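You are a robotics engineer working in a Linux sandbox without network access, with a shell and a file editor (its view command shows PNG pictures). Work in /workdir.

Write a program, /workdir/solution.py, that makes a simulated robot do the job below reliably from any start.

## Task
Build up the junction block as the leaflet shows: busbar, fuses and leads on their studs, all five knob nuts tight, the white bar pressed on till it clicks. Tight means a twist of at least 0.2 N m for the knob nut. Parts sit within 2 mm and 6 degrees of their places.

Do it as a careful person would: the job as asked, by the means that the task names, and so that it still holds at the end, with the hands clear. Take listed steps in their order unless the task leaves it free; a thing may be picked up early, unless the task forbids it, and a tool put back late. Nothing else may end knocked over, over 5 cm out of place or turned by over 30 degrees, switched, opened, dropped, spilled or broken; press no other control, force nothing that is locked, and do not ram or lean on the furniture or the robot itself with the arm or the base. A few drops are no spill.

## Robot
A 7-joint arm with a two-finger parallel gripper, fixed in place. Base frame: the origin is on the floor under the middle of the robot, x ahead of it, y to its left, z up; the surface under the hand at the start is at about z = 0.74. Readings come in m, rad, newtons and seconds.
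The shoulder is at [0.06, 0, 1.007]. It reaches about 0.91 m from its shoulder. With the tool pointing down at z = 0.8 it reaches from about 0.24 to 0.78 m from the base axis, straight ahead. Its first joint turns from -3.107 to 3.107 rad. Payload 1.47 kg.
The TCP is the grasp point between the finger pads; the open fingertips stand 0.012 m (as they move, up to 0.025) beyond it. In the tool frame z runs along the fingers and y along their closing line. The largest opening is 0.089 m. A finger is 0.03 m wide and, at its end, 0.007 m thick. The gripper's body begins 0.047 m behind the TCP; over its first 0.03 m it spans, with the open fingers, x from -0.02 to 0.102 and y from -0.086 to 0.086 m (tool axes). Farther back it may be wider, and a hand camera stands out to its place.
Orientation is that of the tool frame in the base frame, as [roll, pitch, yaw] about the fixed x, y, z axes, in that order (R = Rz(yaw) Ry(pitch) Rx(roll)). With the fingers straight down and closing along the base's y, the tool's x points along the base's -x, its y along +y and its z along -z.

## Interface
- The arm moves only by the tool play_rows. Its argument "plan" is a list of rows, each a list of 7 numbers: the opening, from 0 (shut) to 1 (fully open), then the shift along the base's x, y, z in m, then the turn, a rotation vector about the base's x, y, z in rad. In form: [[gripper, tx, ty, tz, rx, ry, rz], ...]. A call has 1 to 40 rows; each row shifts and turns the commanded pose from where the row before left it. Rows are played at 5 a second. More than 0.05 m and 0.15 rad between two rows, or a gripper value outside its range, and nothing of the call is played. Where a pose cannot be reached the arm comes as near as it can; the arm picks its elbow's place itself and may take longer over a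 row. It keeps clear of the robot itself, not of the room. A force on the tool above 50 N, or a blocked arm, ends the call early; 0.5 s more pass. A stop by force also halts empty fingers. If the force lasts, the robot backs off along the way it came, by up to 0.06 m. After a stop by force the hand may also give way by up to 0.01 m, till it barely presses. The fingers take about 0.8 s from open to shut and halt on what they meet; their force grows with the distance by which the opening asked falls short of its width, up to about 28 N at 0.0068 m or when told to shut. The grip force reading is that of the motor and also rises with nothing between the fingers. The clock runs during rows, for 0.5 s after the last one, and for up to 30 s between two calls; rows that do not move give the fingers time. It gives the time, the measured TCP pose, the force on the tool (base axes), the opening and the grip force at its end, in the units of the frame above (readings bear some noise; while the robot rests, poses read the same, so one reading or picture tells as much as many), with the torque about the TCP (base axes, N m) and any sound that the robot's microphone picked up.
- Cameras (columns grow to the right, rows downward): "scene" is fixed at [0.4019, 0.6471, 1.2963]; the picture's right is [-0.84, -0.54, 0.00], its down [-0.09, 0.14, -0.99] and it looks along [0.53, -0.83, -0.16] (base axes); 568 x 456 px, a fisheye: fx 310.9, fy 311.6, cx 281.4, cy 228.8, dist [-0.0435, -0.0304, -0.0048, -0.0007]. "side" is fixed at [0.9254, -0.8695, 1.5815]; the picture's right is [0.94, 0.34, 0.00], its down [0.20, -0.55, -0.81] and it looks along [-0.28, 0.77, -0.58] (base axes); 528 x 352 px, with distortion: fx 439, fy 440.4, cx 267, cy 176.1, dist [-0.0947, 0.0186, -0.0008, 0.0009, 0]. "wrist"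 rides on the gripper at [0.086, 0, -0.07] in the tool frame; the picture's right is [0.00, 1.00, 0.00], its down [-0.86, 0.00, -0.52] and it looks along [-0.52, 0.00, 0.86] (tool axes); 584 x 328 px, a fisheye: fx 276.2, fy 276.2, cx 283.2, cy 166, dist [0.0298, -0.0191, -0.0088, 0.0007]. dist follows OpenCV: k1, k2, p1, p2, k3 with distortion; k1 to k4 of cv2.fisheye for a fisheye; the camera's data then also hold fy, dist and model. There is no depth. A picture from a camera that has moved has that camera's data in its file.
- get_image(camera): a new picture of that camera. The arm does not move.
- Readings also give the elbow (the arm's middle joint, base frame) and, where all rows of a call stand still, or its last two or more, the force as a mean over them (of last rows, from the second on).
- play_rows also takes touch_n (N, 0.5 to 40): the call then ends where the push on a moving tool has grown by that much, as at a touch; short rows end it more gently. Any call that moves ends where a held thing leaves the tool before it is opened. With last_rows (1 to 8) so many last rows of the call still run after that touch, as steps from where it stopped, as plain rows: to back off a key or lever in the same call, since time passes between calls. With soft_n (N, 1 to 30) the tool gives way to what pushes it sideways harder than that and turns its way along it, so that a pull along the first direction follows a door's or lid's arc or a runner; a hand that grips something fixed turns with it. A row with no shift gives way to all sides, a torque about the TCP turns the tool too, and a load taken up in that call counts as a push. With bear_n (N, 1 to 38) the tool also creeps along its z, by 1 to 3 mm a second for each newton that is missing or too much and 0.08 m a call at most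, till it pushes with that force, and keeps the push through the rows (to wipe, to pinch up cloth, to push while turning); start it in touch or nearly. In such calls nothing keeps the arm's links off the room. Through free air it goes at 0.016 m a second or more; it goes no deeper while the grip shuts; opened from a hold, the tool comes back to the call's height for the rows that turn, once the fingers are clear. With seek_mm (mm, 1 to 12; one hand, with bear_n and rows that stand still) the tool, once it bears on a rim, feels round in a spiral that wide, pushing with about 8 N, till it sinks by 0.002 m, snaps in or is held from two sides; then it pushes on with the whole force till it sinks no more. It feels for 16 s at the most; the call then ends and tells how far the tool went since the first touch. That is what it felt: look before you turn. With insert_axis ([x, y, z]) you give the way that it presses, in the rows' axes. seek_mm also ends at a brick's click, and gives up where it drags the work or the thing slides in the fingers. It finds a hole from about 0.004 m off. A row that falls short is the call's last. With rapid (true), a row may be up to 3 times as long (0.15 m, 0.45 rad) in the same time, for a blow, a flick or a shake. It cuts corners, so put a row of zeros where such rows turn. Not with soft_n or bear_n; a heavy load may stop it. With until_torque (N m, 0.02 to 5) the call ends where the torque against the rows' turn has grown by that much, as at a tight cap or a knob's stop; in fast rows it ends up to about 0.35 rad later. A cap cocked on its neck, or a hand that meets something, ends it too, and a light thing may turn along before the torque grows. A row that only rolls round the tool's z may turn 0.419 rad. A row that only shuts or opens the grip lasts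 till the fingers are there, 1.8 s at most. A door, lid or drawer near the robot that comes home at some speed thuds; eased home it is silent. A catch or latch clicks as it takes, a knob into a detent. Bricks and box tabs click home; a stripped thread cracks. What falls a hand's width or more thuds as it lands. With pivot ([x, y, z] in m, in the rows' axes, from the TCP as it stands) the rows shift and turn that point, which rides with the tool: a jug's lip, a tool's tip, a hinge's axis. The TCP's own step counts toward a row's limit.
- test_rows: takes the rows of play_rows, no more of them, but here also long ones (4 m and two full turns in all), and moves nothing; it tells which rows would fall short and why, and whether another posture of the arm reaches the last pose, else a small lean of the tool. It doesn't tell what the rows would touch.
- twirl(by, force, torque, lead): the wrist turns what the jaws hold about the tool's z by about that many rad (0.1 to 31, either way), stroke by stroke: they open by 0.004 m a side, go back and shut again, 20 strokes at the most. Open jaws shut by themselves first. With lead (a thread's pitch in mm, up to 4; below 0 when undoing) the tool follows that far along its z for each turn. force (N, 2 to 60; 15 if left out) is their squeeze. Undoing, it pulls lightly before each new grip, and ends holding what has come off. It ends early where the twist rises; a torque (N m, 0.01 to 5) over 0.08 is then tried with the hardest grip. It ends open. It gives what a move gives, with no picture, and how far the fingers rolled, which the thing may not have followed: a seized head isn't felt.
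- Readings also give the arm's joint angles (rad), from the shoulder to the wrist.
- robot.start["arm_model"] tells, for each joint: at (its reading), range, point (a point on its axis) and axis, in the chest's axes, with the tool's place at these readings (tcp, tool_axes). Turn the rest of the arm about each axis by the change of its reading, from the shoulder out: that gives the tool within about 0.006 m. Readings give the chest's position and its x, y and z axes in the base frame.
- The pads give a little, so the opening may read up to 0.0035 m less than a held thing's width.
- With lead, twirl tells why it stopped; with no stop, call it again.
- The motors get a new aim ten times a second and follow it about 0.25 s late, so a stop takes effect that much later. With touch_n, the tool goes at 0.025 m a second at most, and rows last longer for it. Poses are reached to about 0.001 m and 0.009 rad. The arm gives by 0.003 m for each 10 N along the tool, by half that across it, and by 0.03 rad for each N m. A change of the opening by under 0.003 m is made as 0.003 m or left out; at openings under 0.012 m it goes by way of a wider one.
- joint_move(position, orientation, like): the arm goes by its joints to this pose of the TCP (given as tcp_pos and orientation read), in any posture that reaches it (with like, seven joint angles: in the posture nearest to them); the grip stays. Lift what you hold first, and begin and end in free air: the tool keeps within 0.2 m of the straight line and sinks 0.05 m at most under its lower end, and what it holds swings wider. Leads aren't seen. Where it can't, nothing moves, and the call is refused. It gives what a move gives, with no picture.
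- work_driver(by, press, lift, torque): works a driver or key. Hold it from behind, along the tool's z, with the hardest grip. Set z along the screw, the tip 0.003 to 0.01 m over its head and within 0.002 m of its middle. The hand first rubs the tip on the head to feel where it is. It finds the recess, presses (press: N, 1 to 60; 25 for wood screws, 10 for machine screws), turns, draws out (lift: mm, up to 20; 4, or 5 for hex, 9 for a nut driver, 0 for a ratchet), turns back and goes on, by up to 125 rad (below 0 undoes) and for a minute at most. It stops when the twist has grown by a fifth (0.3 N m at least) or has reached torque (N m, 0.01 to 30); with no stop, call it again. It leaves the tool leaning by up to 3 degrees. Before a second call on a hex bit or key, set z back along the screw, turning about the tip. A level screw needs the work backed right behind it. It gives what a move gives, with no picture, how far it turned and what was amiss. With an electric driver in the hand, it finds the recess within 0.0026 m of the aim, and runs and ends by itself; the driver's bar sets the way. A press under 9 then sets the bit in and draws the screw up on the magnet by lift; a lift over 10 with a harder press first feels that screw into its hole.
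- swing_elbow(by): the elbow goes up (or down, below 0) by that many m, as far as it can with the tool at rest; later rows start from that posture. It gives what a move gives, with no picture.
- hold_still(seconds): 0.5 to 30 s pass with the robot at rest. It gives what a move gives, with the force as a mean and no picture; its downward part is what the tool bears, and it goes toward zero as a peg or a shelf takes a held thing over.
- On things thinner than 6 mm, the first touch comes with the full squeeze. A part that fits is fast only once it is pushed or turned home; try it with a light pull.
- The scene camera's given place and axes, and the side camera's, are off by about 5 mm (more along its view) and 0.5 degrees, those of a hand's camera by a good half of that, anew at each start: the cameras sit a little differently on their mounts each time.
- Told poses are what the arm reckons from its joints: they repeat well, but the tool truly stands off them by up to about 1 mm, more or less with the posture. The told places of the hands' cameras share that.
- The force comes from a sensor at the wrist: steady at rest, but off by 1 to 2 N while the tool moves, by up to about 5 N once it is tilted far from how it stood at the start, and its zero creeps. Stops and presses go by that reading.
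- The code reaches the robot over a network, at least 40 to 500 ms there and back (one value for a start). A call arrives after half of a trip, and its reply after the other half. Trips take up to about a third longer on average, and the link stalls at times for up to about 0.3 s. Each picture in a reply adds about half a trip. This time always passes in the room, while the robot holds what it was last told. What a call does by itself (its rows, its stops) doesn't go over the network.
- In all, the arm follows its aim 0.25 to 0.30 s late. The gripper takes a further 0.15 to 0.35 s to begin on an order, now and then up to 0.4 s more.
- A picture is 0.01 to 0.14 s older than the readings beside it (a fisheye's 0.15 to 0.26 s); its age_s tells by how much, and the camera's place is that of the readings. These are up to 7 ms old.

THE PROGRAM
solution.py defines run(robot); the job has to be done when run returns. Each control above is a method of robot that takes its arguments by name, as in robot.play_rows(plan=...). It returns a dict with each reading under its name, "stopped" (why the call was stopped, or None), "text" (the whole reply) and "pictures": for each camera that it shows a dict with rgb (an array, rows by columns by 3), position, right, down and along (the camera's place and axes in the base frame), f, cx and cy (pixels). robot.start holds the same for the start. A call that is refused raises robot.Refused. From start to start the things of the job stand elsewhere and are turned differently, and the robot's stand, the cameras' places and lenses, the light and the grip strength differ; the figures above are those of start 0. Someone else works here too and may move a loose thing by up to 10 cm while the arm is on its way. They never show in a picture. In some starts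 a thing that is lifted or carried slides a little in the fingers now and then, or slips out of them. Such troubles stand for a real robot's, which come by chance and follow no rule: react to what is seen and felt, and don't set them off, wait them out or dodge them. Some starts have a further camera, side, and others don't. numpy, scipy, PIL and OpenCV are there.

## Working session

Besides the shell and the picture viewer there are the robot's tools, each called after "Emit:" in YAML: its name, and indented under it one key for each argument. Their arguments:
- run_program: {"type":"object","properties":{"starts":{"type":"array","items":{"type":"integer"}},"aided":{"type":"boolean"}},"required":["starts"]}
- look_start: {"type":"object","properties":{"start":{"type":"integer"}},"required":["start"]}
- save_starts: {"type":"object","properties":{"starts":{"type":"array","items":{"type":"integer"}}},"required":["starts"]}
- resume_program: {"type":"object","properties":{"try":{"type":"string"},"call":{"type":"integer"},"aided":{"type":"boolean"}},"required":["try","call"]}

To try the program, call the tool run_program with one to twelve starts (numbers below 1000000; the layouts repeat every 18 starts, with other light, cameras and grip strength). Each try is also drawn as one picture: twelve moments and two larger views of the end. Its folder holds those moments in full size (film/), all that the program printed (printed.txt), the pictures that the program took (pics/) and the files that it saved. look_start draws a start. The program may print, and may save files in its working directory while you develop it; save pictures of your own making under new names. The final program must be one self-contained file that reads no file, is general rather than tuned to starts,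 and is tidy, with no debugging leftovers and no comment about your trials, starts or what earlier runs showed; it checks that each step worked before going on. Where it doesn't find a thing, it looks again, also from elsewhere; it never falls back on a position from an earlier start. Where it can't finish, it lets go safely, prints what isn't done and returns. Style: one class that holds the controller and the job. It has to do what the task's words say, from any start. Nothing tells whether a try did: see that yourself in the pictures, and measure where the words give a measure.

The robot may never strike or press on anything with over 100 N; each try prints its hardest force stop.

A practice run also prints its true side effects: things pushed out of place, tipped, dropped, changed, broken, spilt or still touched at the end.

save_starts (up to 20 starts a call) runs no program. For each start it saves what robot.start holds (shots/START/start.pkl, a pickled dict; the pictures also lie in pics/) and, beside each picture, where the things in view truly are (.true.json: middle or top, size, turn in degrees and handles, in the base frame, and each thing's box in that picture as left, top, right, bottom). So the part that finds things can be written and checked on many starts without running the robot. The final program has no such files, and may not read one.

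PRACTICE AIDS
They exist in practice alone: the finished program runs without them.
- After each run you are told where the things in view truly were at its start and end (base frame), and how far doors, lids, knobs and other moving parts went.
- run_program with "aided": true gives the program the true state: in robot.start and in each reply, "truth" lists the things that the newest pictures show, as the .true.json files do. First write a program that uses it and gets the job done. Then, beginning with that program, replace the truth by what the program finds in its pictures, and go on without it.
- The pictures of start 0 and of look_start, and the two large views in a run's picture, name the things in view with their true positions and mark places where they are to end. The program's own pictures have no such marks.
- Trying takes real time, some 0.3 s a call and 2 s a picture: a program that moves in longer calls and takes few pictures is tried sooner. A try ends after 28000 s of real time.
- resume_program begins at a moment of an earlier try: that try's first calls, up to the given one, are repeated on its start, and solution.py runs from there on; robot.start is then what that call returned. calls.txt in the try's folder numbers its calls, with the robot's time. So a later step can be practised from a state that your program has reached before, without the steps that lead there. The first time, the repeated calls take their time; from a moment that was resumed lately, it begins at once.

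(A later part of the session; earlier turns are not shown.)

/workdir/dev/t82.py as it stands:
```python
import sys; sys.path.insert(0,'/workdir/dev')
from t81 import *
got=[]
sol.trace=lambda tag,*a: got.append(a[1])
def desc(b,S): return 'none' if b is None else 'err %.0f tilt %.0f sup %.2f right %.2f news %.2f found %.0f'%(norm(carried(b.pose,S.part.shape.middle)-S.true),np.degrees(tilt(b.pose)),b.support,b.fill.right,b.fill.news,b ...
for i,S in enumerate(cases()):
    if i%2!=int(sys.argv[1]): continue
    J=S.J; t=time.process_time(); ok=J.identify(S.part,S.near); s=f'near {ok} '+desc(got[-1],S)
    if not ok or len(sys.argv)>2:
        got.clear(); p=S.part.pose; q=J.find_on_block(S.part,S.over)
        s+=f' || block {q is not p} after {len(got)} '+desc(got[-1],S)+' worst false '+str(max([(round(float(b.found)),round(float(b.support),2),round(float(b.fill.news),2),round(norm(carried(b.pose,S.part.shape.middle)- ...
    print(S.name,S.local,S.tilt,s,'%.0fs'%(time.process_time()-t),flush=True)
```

```bash
cd /workdir; cat src/a_geometry.py src/b_vision.py
```

```text
"""Builds up the junction block: busbar, two fuses, three leads, five knob nuts, white bar.

Everything is found with the wrist camera, by comparing its pictures with solid models of the
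things on the table. Lengths are in mm, angles in rad, and poses are 4 x 4 matrices.
"""
from collections import Counter
from itertools import islice, product
from types import SimpleNamespace as Record

import cv2
import numpy as np
from numpy import pi
from numpy.linalg import inv, norm
from scipy.spatial import cKDTree

# ---------------------------------------------------------------------------------------- poses


def shift(x=0.0, y=0.0, z=0.0):
    pose = np.eye(4)
    pose[:3, 3] = x, y, z
    return pose


def turn(x=0.0, y=0.0, z=0.0):
    """The turn by the rotation vector (x, y, z)."""
    pose = np.eye(4)
    pose[:3, :3] = cv2.Rodrigues(np.array([x, y, z], float))[0]
    return pose


def about(point, rotation):
    return shift(*point) @ rotation @ shift(*-point)


def rotation_vector(pose):
    return cv2.Rodrigues(np.ascontiguousarray(pose[:3, :3]))[0].ravel()


def carried(pose, points):
    return np.asarray(points, float) @ pose[:3, :3].T + pose[:3, 3]


def bearing(vector):
    return np.arctan2(vector[1], vector[0])


def wrapped(angle):
    return (angle + pi) % (2 * pi) - pi


def tilt(pose):
    """The angle between the pose's z axis and the vertical."""
    return np.arccos(np.clip(pose[2, 2], -1, 1))


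def list_angle(pose):
    """How far the pose is rolled about its own x axis from upright."""
    return np.arctan2(pose[2, 1], pose[2, 2])


def hand(heading, pitch=0.0):
    """The tool pointing down with its camera toward heading; pitch swings the fingers that way."""
    return turn(z=heading) @ turn(y=-pitch) @ np.diag([1.0, -1.0, -1.0, 1.0])


# --------------------------------------------------------------------------------------- solids

# How each material may look in a picture that is balanced to make the mat look like MAT.
MAT = (70, 98, 84)
GREYS = [(12, 12, 12), (30, 31, 31), (52, 53, 55), (85, 85, 87), (130, 132, 134), (185, 188, 192),
         (240, 240, 240)]
LOOKS = {
    'mat': [MAT, (40, 58, 49), (105, 135, 120)],
    'black': GREYS[:3],
    'slate': GREYS[:4],
    'white': GREYS[3:],
    'steel': GREYS[2:],
    'yellow': [(200, 190, 60), (130, 118, 30), (235, 230, 120), (150, 115, 45), (66, 50, 20)],
    'blue': [(43, 70, 155), (25, 40, 90), (90, 120, 190)],
    'red': [(175, 58, 55), (100, 25, 22)],
    'green': [(45, 112, 64), (55, 160, 85), (105, 175, 125)],
    'copper': [(126, 65, 29), (215, 140, 80), (70, 40, 18), (150, 115, 45), (235, 230, 120)],
    'brass': [(150, 115, 45), (66, 50, 20), (130, 118, 30), (70, 40, 18)],
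}
MATERIALS = [*LOOKS, 'any']
SAMPLES = sorted({rgb for looks in LOOKS.values() for rgb in looks})
SAMPLE_USE = np.array([[rgb in looks for looks in LOOKS.values()] for rgb in SAMPLES], np.float32)


def prism(bottom, top, material):
    """The convex solid between two polygons. With the material None it is a hole."""
    bottom, top = np.array(bottom, float), np.array(top, float)
    n = len(bottom)
    i, j = np.arange(n), np.roll(np.arange(n), -1)
    corners = np.vstack([bottom, top])
    normals = np.vstack([np.cross(bottom[j] - bottom, top - bottom)]
                        + [np.cross(end[1] - end[0], end[2] - end[1]) for end in (bottom, top)])
    on_face = np.vstack([bottom, bottom[:1], top[:1]])
    outward = np.sign(((on_face - corners.mean(0)) * normals).sum(1))
    normals *= (outward / norm(normals, axis=1))[:, None]
    return Record(
        corners=corners, material=material,
        planes=np.c_[normals, -(normals * on_face).sum(1)],
        edges=np.vstack([np.c_[i, j], np.c_[i + n, j + n], np.c_[j, j + n]]),
        edge_faces=np.vstack([np.c_[i, np.full(n, n)], np.c_[i, np.full(n, n + 1)], np.c_[i, j]]))


def box(xs, ys, zs, material, inset=(0, 0)):
    """A box whose bottom and top may be drawn in all round."""
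    (x0, x1), (y0, y1) = sorted(xs), sorted(ys)
    return prism(*[[(x0 + c, y0 + c, z), (x1 - c, y0 + c, z), (x1 - c, y1 - c, z),
                    (x0 + c, y1 - c, z)] for z, c in zip(zs, inset)], material)


def bevelled_box(xs, ys, zs, material, bevel):
    return [box(xs, ys, (zs[0], zs[1] - bevel), material),
            box(xs, ys, (zs[1] - bevel, zs[1]), material, (0, bevel))]


def ring(radius, sides):
    angles = np.arange(sides) * 2 * pi / sides
    return radius * np.c_[np.cos(angles), np.sin(angles)]


def post(x, y, zs, radius, material, top_radius=None):
    """An upright cylinder or cone."""
    return prism(*[np.c_[ring(r, 24) + (x, y), np.full(24, z)]
                   for z, r in zip(zs, (radius, top_radius or radius))], material)


def rod(xs, z, radius, material, sides=24):
    """A cylinder along x."""
    return prism(*[np.c_[np.full(sides, x), ring(radius, sides) + (0, z)] for x in xs], material)


def between(a, b, spacing):
    """Evenly spread points on the lines from the points a to the points b."""
    count = int(np.ceil(np.max(norm(b - a, axis=-1)) / spacing))
    return (a + np.multiply.outer((np.arange(count) + 0.5) / count, b - a)).reshape(-1, 3)


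def model(solids, spacing=3.0):
    """A shape: its solids, points on their edges for the camera and on their skin for the hand."""
    marks, skin = [], []
    for solid in solids:
        for (a, b), faces in zip(solid.corners[solid.edges], solid.planes[solid.edge_faces]):
            sharp = faces[0, :3] @ faces[1, :3] < 0.75
            if sharp or solid.material:
                marks += [[*point, *(b - a) / norm(b - a), *faces.ravel(), sharp,
                           solid.material is None] for point in between(a, b, spacing / 2)]
        if solid.material:
            ends = np.array(np.split(solid.corners, 2)).swapaxes(0, 1)
            rims = np.vstack([ends, between(ends, np.roll(ends, 1, 0), spacing).reshape(-1, 2, 3)])
            skin += [rims.reshape(-1, 3), between(rims, rims.mean(0), 2 * spacing),
                     between(rims[:, 0], rims[:, 1], spacing)]
    skin = np.vstack(skin)
    skin = skin[np.unique((skin / spacing * 1.5).round(), axis=0, return_index=True)[1]]
    corners = np.vstack([solid.corners for solid in solids if solid.material])
    low, high = corners.min(0), corners.max(0)
    return Record(solids=solids, marks=np.array(marks), skin=skin, corners=corners, low=low,
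                  high=high, middle=(low + high) / 2, radius=norm(high - low) / 2)


# --------------------------------------------------------------------------------------- things

DECK = 30.0     # the height of the block's top
CABLE = 6.3     # the leads' radius
STUDS = [(0, 55, 40), (0, 0, 40), (0, -55, 40), (-51, 55, 43), (-51, -55, 43)]


def block_model():
    """The origin lies on the table under the middle rear stud; x points away from the cradle."""
    solids = [box((-153.6, 32.6), (-107.7, 107.7), (0, 7.6), 'white'),
              *bevelled_box((-73, 22.6), (-88, 88), (7.6, DECK), 'slate', 3),
              box((-144, -73), (-88, 88), (7.6, 20.6), 'slate'),
              box((-144, -128), (-88, 88), (20.6, 44.2), 'slate')]
    for x, y, seat in STUDS:
        solids += [post(x, y, (DECK, seat), 11, 'slate'),
                   post(x, y, (seat, seat + 13.2), 4, 'steel')]
    for side in (1, -1):
        solids += [box((-144, -128), (side * a, side * b), (44.2, 59), 'slate')
                   for a, b in ((7.25, 47.75), (62.25, 88))]
        solids += [post(-136, side * 77, (59, 66.2), 3.6, 'steel'),
                   post(-136, side * 77, (66.2, 70), 3.6, 'steel', 2)]
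        solids += [post(x, side * 101.5, (7.6, 10.5), 3.5, 'slate') for x in (-147, 25.8)]
    return model(solids, 4.0)


def board_model():
    """The board on whose two ribs the busbar is laid out."""
    return model([box((-100, 100), (-47.5, 47.5), (0, 8), 'white'),
                  *[box((x - 4, x + 4), (-43.5, -9.5), (8, 18), 'white') for x in (-38, 38)],
                  *[post(x, 24.5, (8, 18), 3, 'white') for x in (-80, -40, 0, 40, 80)]])


def busbar_model():
    return model([box((-67, 67), (-10, 10), (0, 3), 'copper')]
                 + [post(x, 0, (0, 3), 4.5, None) for x in (-55, 0, 55)])


def fuse_model(colour):
    solids = bevelled_box((-14, 14), (-9.5, 9.5), (0, 13.6), colour, 1.5)
    for side in (1, -1):
        solids += [box((side * 14, side * 20.7), (-7, 7), (3, 4.1), 'steel'),
                   post(side * 25.5, 0, (3, 4.1), 8.5, 'steel'),
                   post(side * 25.5, 0, (3, 4.1), 4.4, None)]
    return model(solids)


def lead_model(colour, length):
    """The origin lies under the middle of the ring; the cable runs along -x."""
    wedge = [[(x, -half, low), (x, half, low), (x, half, high), (x, -half, high)]
             for x, half, low, high in ((-12.5, 6.5, 0, 2.4), (-18, 3.2, 0.8, 11.8))]
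    return model([post(0, 0, (0, 2.4), 9, 'steel'), post(0, 0, (0, 2.4), 4.35, None),
                  box((-12.5, -6.2), (-6.5, 6.5), (0, 2.4), 'steel'), prism(*wedge, 'steel'),
                  rod((-29.5, -18), 6.3, 6.3, 'steel', 6), rod((-51.7, -29.5), 6.3, 6.5, 'black'),
                  rod((16.5 - length, -51.7), 6.3, 6.3, colour),
                  rod((5.7 - length, 16.5 - length), 6.3, 6.3, 'white'),
                  rod((-length, 5.7 - length), 6.3, 6.3, colour)])


def nut_model():
    return model([post(0, 0, (0, 4.8), 7.8, 'brass'), post(0, 0, (4.8, 15.8), 7.9, 'black', 8.9),
                  post(0, 0, (15.8, 26.3), 13.45, 'black'),
                  post(0, 0, (26.3, 27.5), 13.45, 'black', 12.4)])


def bar_model():
    return model([box((-88, 88), (-8, 8), (0, 14), 'white')]
                 + [post(x, 0, (0, 14), 3.9, None) for x in (-77, 77)])


def leaflet_model(material):
    """The origin lies in the middle of the foot of the printed face, which leans toward +x. The
    skin stands off, the more the higher, to keep the arm well away."""
    section = [(0, 0), (193, 0), (160, 265)]
    shape = model([prism(*[[(x, y, z) for x, z in section] for y in (-210, 210)], material)], 8.0)
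    shape.skin += shape.skin[:, 2:] * (shape.skin * (0, 1 / 2500, 0) + (-0.1, 0, 0.06))
    return shape


SHAPES = {'block': block_model(), 'board': board_model(), 'busbar': busbar_model(),
          'nut': nut_model(), 'bar': bar_model(),
          **{colour + ' fuse': fuse_model(colour) for colour in ('blue', 'yellow', 'green')},
          **{colour + ' lead': lead_model(colour, length)
             for colour, length in (('blue', 135.3), ('yellow', 135.3), ('red', 186.3))}}
TERMINAL = model(SHAPES['red lead'].solids[:4], 2.0)

# ----------------------------------------------------------------------------------------- hand

TIP = 24.5      # how far the shut fingers stand out beyond the TCP
FULL_OPENING = 88.8


def tip_length(opening):
    return np.interp(opening, [31, 53, 70, 89], [TIP, 22.5, 18.7, 12.6])


def finger_boxes(opening):
    """Low and high corners of the boxes that make up the finger on the tool's +y side."""
    face, tip = opening / 2, tip_length(opening)
    sections = (15, 7, 0), (15, 12.5, 13), (19, 22, 36), (20, 45, 52)
    return np.array([[(-half, face, -47), (half, face + thickness, tip - back)]
                     for half, thickness, back in sections])


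def body_boxes(opening):
    """The same for the rest of the hand, with its camera."""
    half = 58 + 0.32 * opening
    return np.array([[(-20, 0, -77), (102, half, -47)], [(-45, 0, -130), (120, half, -77)],
                     [(-45, 0, -280), (45, 50, -130)]])


# --------------------------------------------------------------------------------------- vision


def project(view, points):
    """The pixels of points in a fisheye picture."""
    x, y, z = np.moveaxis(carried(inv(view.camera), points), -1, 0)
    across = np.hypot(x, y) + 1e-9
    angle = np.minimum(np.arctan2(across, z), 1.25)
    scale = angle * np.polyval([*view.dist[::-1], 1], angle * angle) / across
    return np.stack([x * scale, y * scale], -1) * view.focal + view.centre


def in_picture(view, pixels):
    size = np.array(view.image.shape[1::-1])
    return (((pixels > 2) & (pixels < size - 3)).all(-1)
            & (norm((pixels - view.centre) / view.focal, axis=-1) < 1.0))


def sampled(view, pixels):
    return cv2.remap(view.image, pixels.astype(np.float32), None, cv2.INTER_CUBIC)


def material_odds(rgb):
    """For each pixel, how well it goes with each of the MATERIALS, from 0 to 1."""
    def features(colours):
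        r, g, b = np.moveaxis(np.log(np.maximum(colours, 0, dtype=np.float32) + 10), -1, 0)
        return np.stack([r - g, b - g, (r + g + b) * 0.15], -1)

    seen, known = features(rgb), features(np.array(SAMPLES, np.float32))
    nearness = (2 * seen @ known.T - (known * known).sum(1)) / 0.012
    odds = np.exp(nearness - nearness.max(-1, keepdims=True))
    odds = odds @ SAMPLE_USE / odds.sum(-1, keepdims=True)
    return np.dstack([odds, np.ones_like(odds[..., 0])])


def grid(centre, half, step):
    """A level square of cells, on which pictures and models are compared."""
    count = 2 * int(half / step) + 1
    return Record(corner=np.array(centre[:2]) - count // 2 * step, z=centre[2], step=step,
                  count=count)


def cell_points(area):
    x, y = np.meshgrid(*(area.corner[:, None] + np.arange(area.count) * area.step))
    return np.dstack([x, y, np.full_like(x, area.z)])


def paint(area, eye, things, ground=-1, undersides=False):
    """The material that the things show in each cell of the area, as seen from the eye, or else the
    height of their undersides."""
    canvas = np.full((area.count, area.count), ground, np.int16)
    solids = [(carried(thing.pose, solid.corners), solid)
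              for thing in things for solid in thing.shape.solids if solid.material]
    ceiling = eye[2] - 10
    for corners, solid in sorted(solids, key=lambda entry: entry[0][:, 2].max()):
        below = corners[:, 2] < ceiling
        if not below.all():
            a, b = np.moveaxis(corners[solid.edges[np.ptp(1 * below[solid.edges], 1) > 0]], 1, 0)
            corners = np.vstack([corners[below],
                                 a + (b - a) * (ceiling - a[:, 2:]) / (b - a)[:, 2:]])
        if below.any():
            flat = eye[:2] + (corners - eye)[:, :2] * (area.z - eye[2]) / (corners - eye)[:, 2:]
            cells = ((flat - area.corner) / area.step * 16).round().astype(np.int32)
            value = round(corners[:, 2].min()) if undersides else MATERIALS.index(solid.material)
            cv2.fillConvexPoly(canvas, cv2.convexHull(cells), value, shift=4)
    return canvas


def evidence(view, area, known):
    """How much better each material explains each cell than the known things do, how well it
    goes with the cell at all, and how sharply the cell is seen."""
    points, eye = cell_points(area), view.camera[:3, 3]
    pixels = project(view, points)
    odds = material_odds(sampled(view, pixels))
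    expected = paint(area, eye, known, MATERIALS.index('any'))
    gain = odds - np.take_along_axis(odds, expected[..., None], 2)
    seen = in_picture(view, pixels) & (paint(area, eye, [view.fingers]) < 0)
    sharpness = seen * (eye[2] - area.z) / norm(points - eye, axis=2) ** 3
    return gain, odds, sharpness.astype(np.float32)


def mosaic(views, area, known):
    """The gain and the odds of several views, merged, by the material's name."""
    total, weight = np.zeros((2, area.count, area.count, len(MATERIALS)), np.float32), 0
    for view in views:
        gain, odds, sharpness = evidence(view, area, known)
        total, weight = total + np.stack([gain, odds]) * sharpness[..., None], weight + sharpness
    return [dict(zip(MATERIALS, np.moveaxis(layers, 2, 0) / np.maximum(weight, 1e-12)))
            for layers in total]


def blobs(area, mask, width):
    """The outlines of the patches of a mask that are at least so wide, the largest first."""
    kernel = cv2.getStructuringElement(cv2.MORPH_ELLIPSE, (int(width / area.step) | 1,) * 2)
    mask = cv2.morphologyEx(mask.astype(np.uint8), cv2.MORPH_CLOSE, np.ones((3, 3)))
    mask = cv2.morphologyEx(mask, cv2.MORPH_OPEN, kernel)
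    found = cv2.findContours(mask, cv2.RETR_EXTERNAL, cv2.CHAIN_APPROX_NONE)[0]
    return [(outline[:, 0] * area.step + area.corner).astype(np.float32)
            for outline in sorted(found, key=cv2.contourArea, reverse=True)]


def peaks(area, layer, count):
    """The points of the area at which the layer is highest, and its height there."""
    layer = np.float32(layer)
    tops = layer == cv2.dilate(layer, np.ones((int(20 / area.step),) * 2))
    return sorted(zip(cell_points(area)[tops], layer[tops]), key=lambda top: -top[1])[:count]


def roundness(views, area, radius):
    """How much each cell looks like the middle of a level disc, however faint."""
    total = np.zeros((area.count, area.count))
    for view in views:
        shade = np.log(sampled(view, project(view, cell_points(area))).clip(0).sum(2) + 30)
        slope = np.dstack(np.gradient(cv2.GaussianBlur(shade, (0, 0), 0.8)))
        for a, b in ring(1, 24):
            across, along = (np.minimum(abs(slope @ way), 0.06) for way in ((a, b), (-b, a)))
            inward = [round(part * radius / area.step) for part in (a, b)]
            total += np.roll(across - along, inward, (0, 1))
    return total


def match(shape, poses, span, step, views, known):
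    """Slides the shape, in each of the poses, up to span over the table, to where it explains the
    views best. Returns for each, the best first, its pose, score and size, the share of its
    silhouette that is news and the share that has the right colour where nothing lies over it."""
    slack = int(span / step)
    centre = np.mean([carried(pose, shape.middle) for pose in poses], 0)
    inner = grid(centre, 1.4 * shape.radius + 15, step)
    outer = grid(centre, (inner.count // 2 + slack + 0.5) * step, step)
    layers = []
    for view in views:
        if in_picture(view, project(view, carried(poses[0], shape.corners))).any():
            eye, (gain, odds, sharpness) = view.camera[:3, 3], evidence(view, outer, known)
            layers.append(Record(eye=eye, gain=gain, odds=odds,
                                 weight=(sharpness > 0) * sharpness.max(),
                                 undersides=paint(outer, eye, known, undersides=True)))
    results = []
    for pose in poses if layers else []:
        scores, heights = np.zeros((2 * slack + 1,) * 2), carried(pose, shape.corners)[:, 2]
        overhead = max(heights.max() - 8, heights.mean())
        for layer in layers:
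            layer.stamp = paint(inner, layer.eye, [Record(shape=shape, pose=pose)])
            layer.bare = layer.weight * (layer.undersides < overhead)
            for material in np.unique(layer.stamp)[1:]:
                stamp = np.uint8(layer.stamp == material)
                x, y, w, h = cv2.boundingRect(stamp)
                window = np.s_[y:y + h + 2 * slack, x:x + w + 2 * slack]
                gain = np.float32(layer.gain[window][..., material] * layer.bare[window])
                scores += cv2.matchTemplate(gain, np.float32(stamp[y:y + h, x:x + w]), cv2.TM_CCORR)
        row, column = np.unravel_index(scores.argmax(), scores.shape)
        size, bare, right = 1e-12, 0, 0
        for layer in layers:
            y, x = np.nonzero(layer.stamp >= 0)
            cells = y + row, x + column
            size, bare = size + layer.weight[cells].sum(), bare + layer.bare[cells].sum()
            right += layer.bare[cells] @ layer.odds[(*cells, layer.stamp[y, x])]
        results.append(Record(pose=shift((column - slack) * step, (row - slack) * step) @ pose,
                              score=scores.max() * step ** 2, size=size * step ** 2,
                              news=scores.max() / size, right=right / max(bare, size / 2)))
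    return sorted(results, key=lambda result: -result.score)


def rightness(shape, pose, views, known):
    """The share of the shape, in that pose, that has the right colour in the views."""
    return max((found.right for found in match(shape, [pose], 1, 1, views, known)), default=0)


def hidden(points, eye, things):
    """Which points the things hide from the eye."""
    def crossing(solid):
        normals = solid.planes[:, :3].T
        start, slope = local @ normals + solid.planes[:, 3], ray @ normals
        reach = -start / np.where(abs(slope) < 1e-9, 1e-9, slope)
        return (np.where(slope < 0, reach, 0).max(1).clip(0),
                np.where(slope >= 0, reach, length[:, None]).min(1))

    result, length = np.zeros(len(points), bool), norm(eye - points, axis=1)
    for thing in things:
        local = carried(inv(thing.pose), points)
        ray = (carried(inv(thing.pose), eye) - local) / length[:, None]
        along = ((thing.shape.middle - local) * ray).sum(1).clip(0)
        nearest = local + ray * along[:, None]
        if norm(nearest - thing.shape.middle, axis=1).min() > thing.shape.radius:
            continue
        holes = [crossing(solid) for solid in thing.shape.solids if not solid.material]
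        for enter, leave in (crossing(solid) for solid in thing.shape.solids if solid.material):
            blocked = leave - enter > 0.2
            for opens, closes in holes:
                blocked &= (opens - enter > 0.2) | (leave - closes > 0.2)
            result |= blocked
    return result


def visible_marks(view, thing, known):
    """The points on the thing's edges that show in the view, and the edges' directions."""
    marks, eye = thing.shape.marks, view.camera[:3, 3]
    first, second = (marks[:, 6:14].reshape(-1, 2, 4) @ (inv(thing.pose) @ [*eye, 1]) > 0).T
    marks = marks[(first != second) | (marks[:, 14] > 0) & (first | (marks[:, 15] > 0))]
    marks = marks[in_picture(view, project(view, carried(thing.pose, marks[:, :3])))]
    if len(marks):
        points = carried(thing.pose, marks[:, :3])
        marks = marks[~hidden(points, eye, [thing, view.fingers, *known])]
    return marks[:, :6]


def edge_offsets(view, pixels, normals, search):
    """How far along the normals the picture's edges lie from the pixels, and how clear they are."""
    steps = np.arange(-search - 1, search + 1.01, 0.5)
    lines = pixels[:, None] + steps[:, None] * normals[:, None]
    sideways = normals[:, None, ::-1] * [-1, 1]
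    profile = np.mean([sampled(view, lines + side * sideways) for side in (-1, 0, 1)], 0).clip(0)
    slope, light_slope = (norm(p[:, 2:] - p[:, :-2], axis=2) for p in (profile, profile ** 2.2))
    peaks = (slope[:, 1:-1] >= slope[:, :-2]) & (slope[:, 1:-1] > slope[:, 2:])
    merit = peaks * slope[:, 1:-1] * np.exp(-0.7 * (steps[2:-2] / search) ** 2)
    row, best = np.arange(len(pixels)), merit.argmax(1) + 1
    strength = slope[row, best] * (merit.max(1) > 0)
    # Blur acts on light, not on pixel values, so the edge lies where the light changes fastest.
    for _ in range(2):
        best += light_slope[row[:, None], best[:, None] + [-1, 0, 1]].argmax(1) - 1
        best = best.clip(1, slope.shape[1] - 2)
    before, at, after = (light_slope[row, best + k] for k in (-1, 0, 1))
    fraction = 0.25 * (before - after) / np.minimum(before - 2 * at + after, -1e-6)
    return steps[best + 1] + fraction.clip(-0.3, 0.3), np.minimum(strength / 15, 1) * (strength > 4)


def fit_edges(shape, pose, views, known, freedom, axes=None, mount_freedom=(1e-6,) * 6,
              searches=(4, 3, 2, 1.5)):
    """Moves the shape till its edges lie on those in the views. The freedoms tell how far it may
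    be off along and about the axes, and how far the camera may be off on its mount. Returns the
    pose, the correction of the mount, and the share and the number of edge points found."""
    axes = shift(*carried(pose, shape.middle)) if axes is None else axes
    stiffness = 1 / np.r_[freedom, mount_freedom] ** 2
    sights = [(view, visible_marks(view, Record(shape=shape, pose=pose), known)) for view in views]
    sights = [(view, marks) for view, marks in sights if len(marks)]
    state, fit = np.zeros(12), Record(pose=pose, mount=np.eye(4), support=0.0, found=0.0)
    for search in searches if sights else []:
        rows = []
        for view, marks in sights:
            view = Record(**{**vars(view), 'camera': view.camera @ fit.mount})
            points = carried(fit.pose, marks[:, :3])
            pixels = project(view, points)
            motion = 10 * np.dstack([project(view, points + d) - pixels for d in np.eye(3) / 10])
            along = np.einsum('nij,nj->ni', motion, marks[:, 3:] @ fit.pose[:3, :3].T)
            normals = along[:, ::-1] * [-1, 1] / (norm(along, axis=1, keepdims=True) + 1e-12)
            pull = np.einsum('ni,nij->nj', normals, motion)
            levers = [sign * part @ frame[:3, :3] for frame, sign in ((axes, 1), (view.camera, -1))
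                      for part in (pull, np.cross(points - frame[:3, 3], pull))]
            rows.append(np.column_stack([*levers, *edge_offsets(view, pixels, normals, search)]))
        rows = np.vstack(rows)
        lever, offsets, clarity, change = rows[:, :12], rows[:, 12], rows[:, 13], np.zeros(12)
        for _ in range(6):
            weight = clarity / (1 + ((offsets - lever @ change) / (0.3 * search)) ** 2) ** 2
            change = np.linalg.solve(lever.T @ (lever * weight[:, None]) + np.diag(stiffness),
                                     lever.T @ (weight * offsets) - stiffness * state)
        state += change
        hits = clarity * (abs(offsets - lever @ change) < 0.7)
        fit = Record(pose=axes @ shift(*state[:3]) @ turn(*state[3:6]) @ inv(axes) @ pose,
                     mount=shift(*state[6:9]) @ turn(*state[9:]),
                     support=hits.mean(), found=hits.sum() / len(views))
    return fit


def with_true_roll(pose, views, known, doubt):
    """The pose of a lead, rolled about its cable till its ring lies as the views show it."""
    def merit(trial):
        fit = fit_edges(TERMINAL, trial, views, known, (1, 1, 1, 0.02, 0.02, 0.02),
                        searches=(3, 2, 1.5))
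        right = rightness(TERMINAL, fit.pose, views, [])
        return (fit.support + right) * (right > 0.2) + doubt * (trial is pose)

    trials = [pose @ about(np.array([0, 0, CABLE]), turn(x=k * pi / 9)) for k in range(1, 18)]
    return max([pose, *trials], key=merit)


def make_view(picture, tool, opening, balance, mount):
    """A picture with its camera, and the fingers that stand in its way."""
    camera = np.eye(4)
    camera[:3] = np.c_[picture['right'], picture['down'], picture['along'],
                       1000 * np.array(picture['position'])]
    solids = [box(corners[:, 0], side * corners[:, 1], corners[:, 2], 'any')
              for corners in finger_boxes(opening + 1) for side in (1, -1)]
    fingers = Record(pose=tool, shape=Record(solids=solids, middle=np.zeros(3), radius=150))
    return Record(image=cv2.GaussianBlur(np.float32(picture['rgb']), (0, 0), 0.5) * balance,
                  camera=camera @ mount, fingers=fingers, dist=picture['dist'],
                  focal=np.array([picture['f'], picture['fy']]),
                  centre=np.array([picture['cx'], picture['cy']]))


def colour_balance(views):
    """The gains for red, green and blue that make the mat look like MAT."""
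    pixels = np.vstack([view.image[::4, ::4].reshape(-1, 3) for view in views])
    red, green, blue = pixels.T
    greenish = (green > 1.15 * red) & (green > 0.95 * blue) & (green > 35)
    if not greenish.any():
        raise RuntimeError('the table was not found')
    return np.float32(MAT / np.median(pixels[greenish], 0))
```

```bash
cd /workdir; export OMP_NUM_THREADS=1; (timeout 500 python3 dev/mock.py 0 0 1 2 3 4 5 6 7 8 > /tmp/m1.txt 2>&1 &); timeout 500 python3 dev/mock.py 0 9 10 11 12 13 14 15 16 17 > /tmp/m2.txt 2>&1; sleep 10; cut -c1-200 /tmp/m1.txt /tmp/m2.txt
```

```text
0 OK picks 18 {'rest': (0.5, 'busbar', 'lower', 'lower'), 'leaflet': (22.5, 'red lead', 'glide', 'travel')} {} 53s
1 OK picks 14 {'rest': (1.5, 'busbar', 'lower', 'lower'), 'leaflet': (16.9, 'nut', 'lower', 'lower')} {} 25s
2 OK picks 15 {'rest': (1.5, 'busbar', 'lower', 'lower'), 'leaflet': (16.6, 'blue lead', 'lower', 'lower')} {} 35s
3 OK picks 16 {'rest': (3.3, 'busbar', 'lower', 'lower'), 'leaflet': (34.9, 'nut', 'lower', 'lower')} {} 36s
4 OK picks 18 {'rest': (0.0, 'busbar', 'lower', 'lower'), 'leaflet': (20.5, 'nut', 'lower', 'lower')} {} 48s
5 OK picks 19 {'rest': (0.0, 'busbar', 'lower', 'lower'), 'leaflet': (27.9, 'busbar', 'glide', 'travel')} {} 61s
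9 OK picks 13 {'rest': (1.5, 'busbar', 'lower', 'lower'), 'leaflet': (25.9, 'nut', 'glide', 'travel')} {} 25s
10 OK picks 14 {'rest': (1.5, 'busbar', 'lower', 'lower'), 'leaflet': (34.3, 'bar', 'lower', 'lower')} {} 22s
11 OK picks 14 {'rest': (1.5, 'busbar', 'lower', 'lower'), 'leaflet': (22.9, 'nut', 'lower', 'lower')} {} 24s
12 OK picks 12 {'rest': (0.0, 'busbar', 'lower', 'lower'), 'leaflet': (17.5, 'nut', 'lower', 'lower')} {} 26s
13 OK picks 16 {'rest': (0.0, 'busbar', 'lower', 'lower'), 'leaflet': (14.0, 'nut', 'lower', 'lower')} {} 31s
14 OK picks 15 {'rest': (0.0, 'busbar', 'lower', 'lower'), 'leaflet': (19.3, 'nut', 'lower', 'lower')} {} 37s
15 OK picks 15 {'rest': (1.5, 'busbar', 'lower', 'lower'), 'leaflet': (27.8, 'nut', 'lower', 'lower')} {} 66s
16 OK picks 15 {'rest': (1.5, 'busbar', 'lower', 'lower'), 'leaflet': (23.7, 'nut', 'lower', 'lower')} {} 33s
17 OK picks 14 {'rest': (0.0, 'busbar', 'lower', 'lower'), 'leaflet': (30.5, 'nut', 'lower', 'lower')} {} 26s
```

```bash
cd /workdir; cut -c1-200 /tmp/m1.txt; export OMP_NUM_THREADS=1; (timeout 400 python3 dev/t82.py 0 > /tmp/a0.txt 2>&1 &); timeout 400 python3 dev/t82.py 1 > /tmp/a1.txt 2>&1; sleep 15; cut -c1-200 /tmp/a0.txt /tmp/a1.txt; cat dev/t34.py
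```

```text
0 OK picks 18 {'rest': (0.5, 'busbar', 'lower', 'lower'), 'leaflet': (22.5, 'red lead', 'glide', 'travel')} {} 53s
1 OK picks 14 {'rest': (1.5, 'busbar', 'lower', 'lower'), 'leaflet': (16.9, 'nut', 'lower', 'lower')} {} 25s
2 OK picks 15 {'rest': (1.5, 'busbar', 'lower', 'lower'), 'leaflet': (16.6, 'blue lead', 'lower', 'lower')} {} 35s
3 OK picks 16 {'rest': (3.3, 'busbar', 'lower', 'lower'), 'leaflet': (34.9, 'nut', 'lower', 'lower')} {} 36s
4 OK picks 18 {'rest': (0.0, 'busbar', 'lower', 'lower'), 'leaflet': (20.5, 'nut', 'lower', 'lower')} {} 48s
5 OK picks 19 {'rest': (0.0, 'busbar', 'lower', 'lower'), 'leaflet': (27.9, 'busbar', 'glide', 'travel')} {} 61s
6 OK picks 12 {'rest': (0.0, 'busbar', 'lower', 'lower'), 'leaflet': (8.1, 'bar', 'glide', 'travel')} {} 51s
7 OK picks 16 {'rest': (0.0, 'busbar', 'lower', 'lower'), 'leaflet': (29.6, 'blue fuse', 'glide', 'travel')} {} 28s
8 OK picks 19 {'rest': (0.0, 'busbar', 'lower', 'lower'), 'leaflet': (14.9, 'nut', 'lower', 'lower')} {} 113s
114.0 [-60.  28.  42.] 72 near False err 26 tilt 70 sup 0.11 right 0.94 news 0.04 found 27 || block True after 1 err 0 tilt 70 sup 0.26 right 0.96 news 0.06 found 76 worst false None 14s
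114.3 [-1. 55. 66.] 0 near True err 1 tilt 0 sup 0.39 right 0.92 news 0.58 found 110 9s
114.1 [-25. -82.  44.] 0 near True err 1 tilt 0 sup 0.36 right 0.97 news 0.20 found 96 6s
114.4 [-1.  0. 67.] 0 near True err 1 tilt 0 sup 0.30 right 0.94 news 0.45 found 84 9s
120.1 [  7. -18.  57.] 0 near True err 1 tilt 0 sup 0.33 right 0.95 news 0.59 found 91 9s
121.0 [-33.  24.  45.] 180 near False err 41 tilt 162 sup 0.73 right 0.73 news -0.01 found 3 || block True after 1 err 1 tilt 180 sup 0.32 right 0.84 news 0.17 found 84 worst false None 18s
121.2 [-105.  -17.   36.] 90 near False err 85 tilt 159 sup 0.70 right 0.63 news -0.00 found 6 || block True after 1 err 3 tilt 96 sup 0.29 right 0.87 news 0.03 found 66 worst false None 15s
122.3 [-51.  56.  69.] 0 near True err 2 tilt 0 sup 0.28 right 0.92 news 0.29 found 79 10s
123.2 [ -1. -56.  67.] 0 near True err 2 tilt 0 sup 0.28 right 0.94 news 0.48 found 78 12s
124.3 [-30.  28.  43.] 90 near True err 1 tilt 90 sup 0.25 right 0.92 news 0.04 found 70 12s
157:388 [-53.  25.  42.] 90 near False err 91 tilt 70 sup 0.19 right 0.88 news 0.01 found 9 || block True after 1 err 2 tilt 90 sup 0.26 right 0.92 news 0.04 found 72 worst false None 15s
154:326 [-20.  24.  44.] 0 near True err 1 tilt 0 sup 0.43 right 0.96 news 0.10 found 120 6s
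from lib import *
import sol
for run in sys.argv[1:]:
    R=load_run(run); J=job_of(R)
    idx=[i+1 for i,e in enumerate(R['log'][:36]) if e[0]=='get_image']
    V=[run_view(R,i) for i in idx]
    J.things=[t for t in J.things if t.name in('block','leaflet','board','clutter')]
    t=time.time(); J.find_parts(V)
    T={}
    for i in idx:
        for x in R['log'][i-1][2].get('truth') or []: T[(x['name'],tuple(np.round(x['centre'],2)))]=x
    out=[]
    for x in T.values():
        nm=x['name']; key={'copper busbar':'busbar','knob nut':'nut','white clamp bar':'bar','nut board':'board'}.get(nm,' '.join(nm.split()[::2]))
        c=[th for th in J.things if th.name==key]
        if key in SHAPES:
            d=min((middle(th)-np.array(x['centre'])*1e3 for th in c),key=norm,default=np.full(3,999))
            if norm(d)>4 and key!='board': out.append((key,d.round(1).tolist(),x['centre'],x.get('tilt')))
    print(run,len(J.things),'%.1fs'%(time.time()-t),out,flush=True)
```

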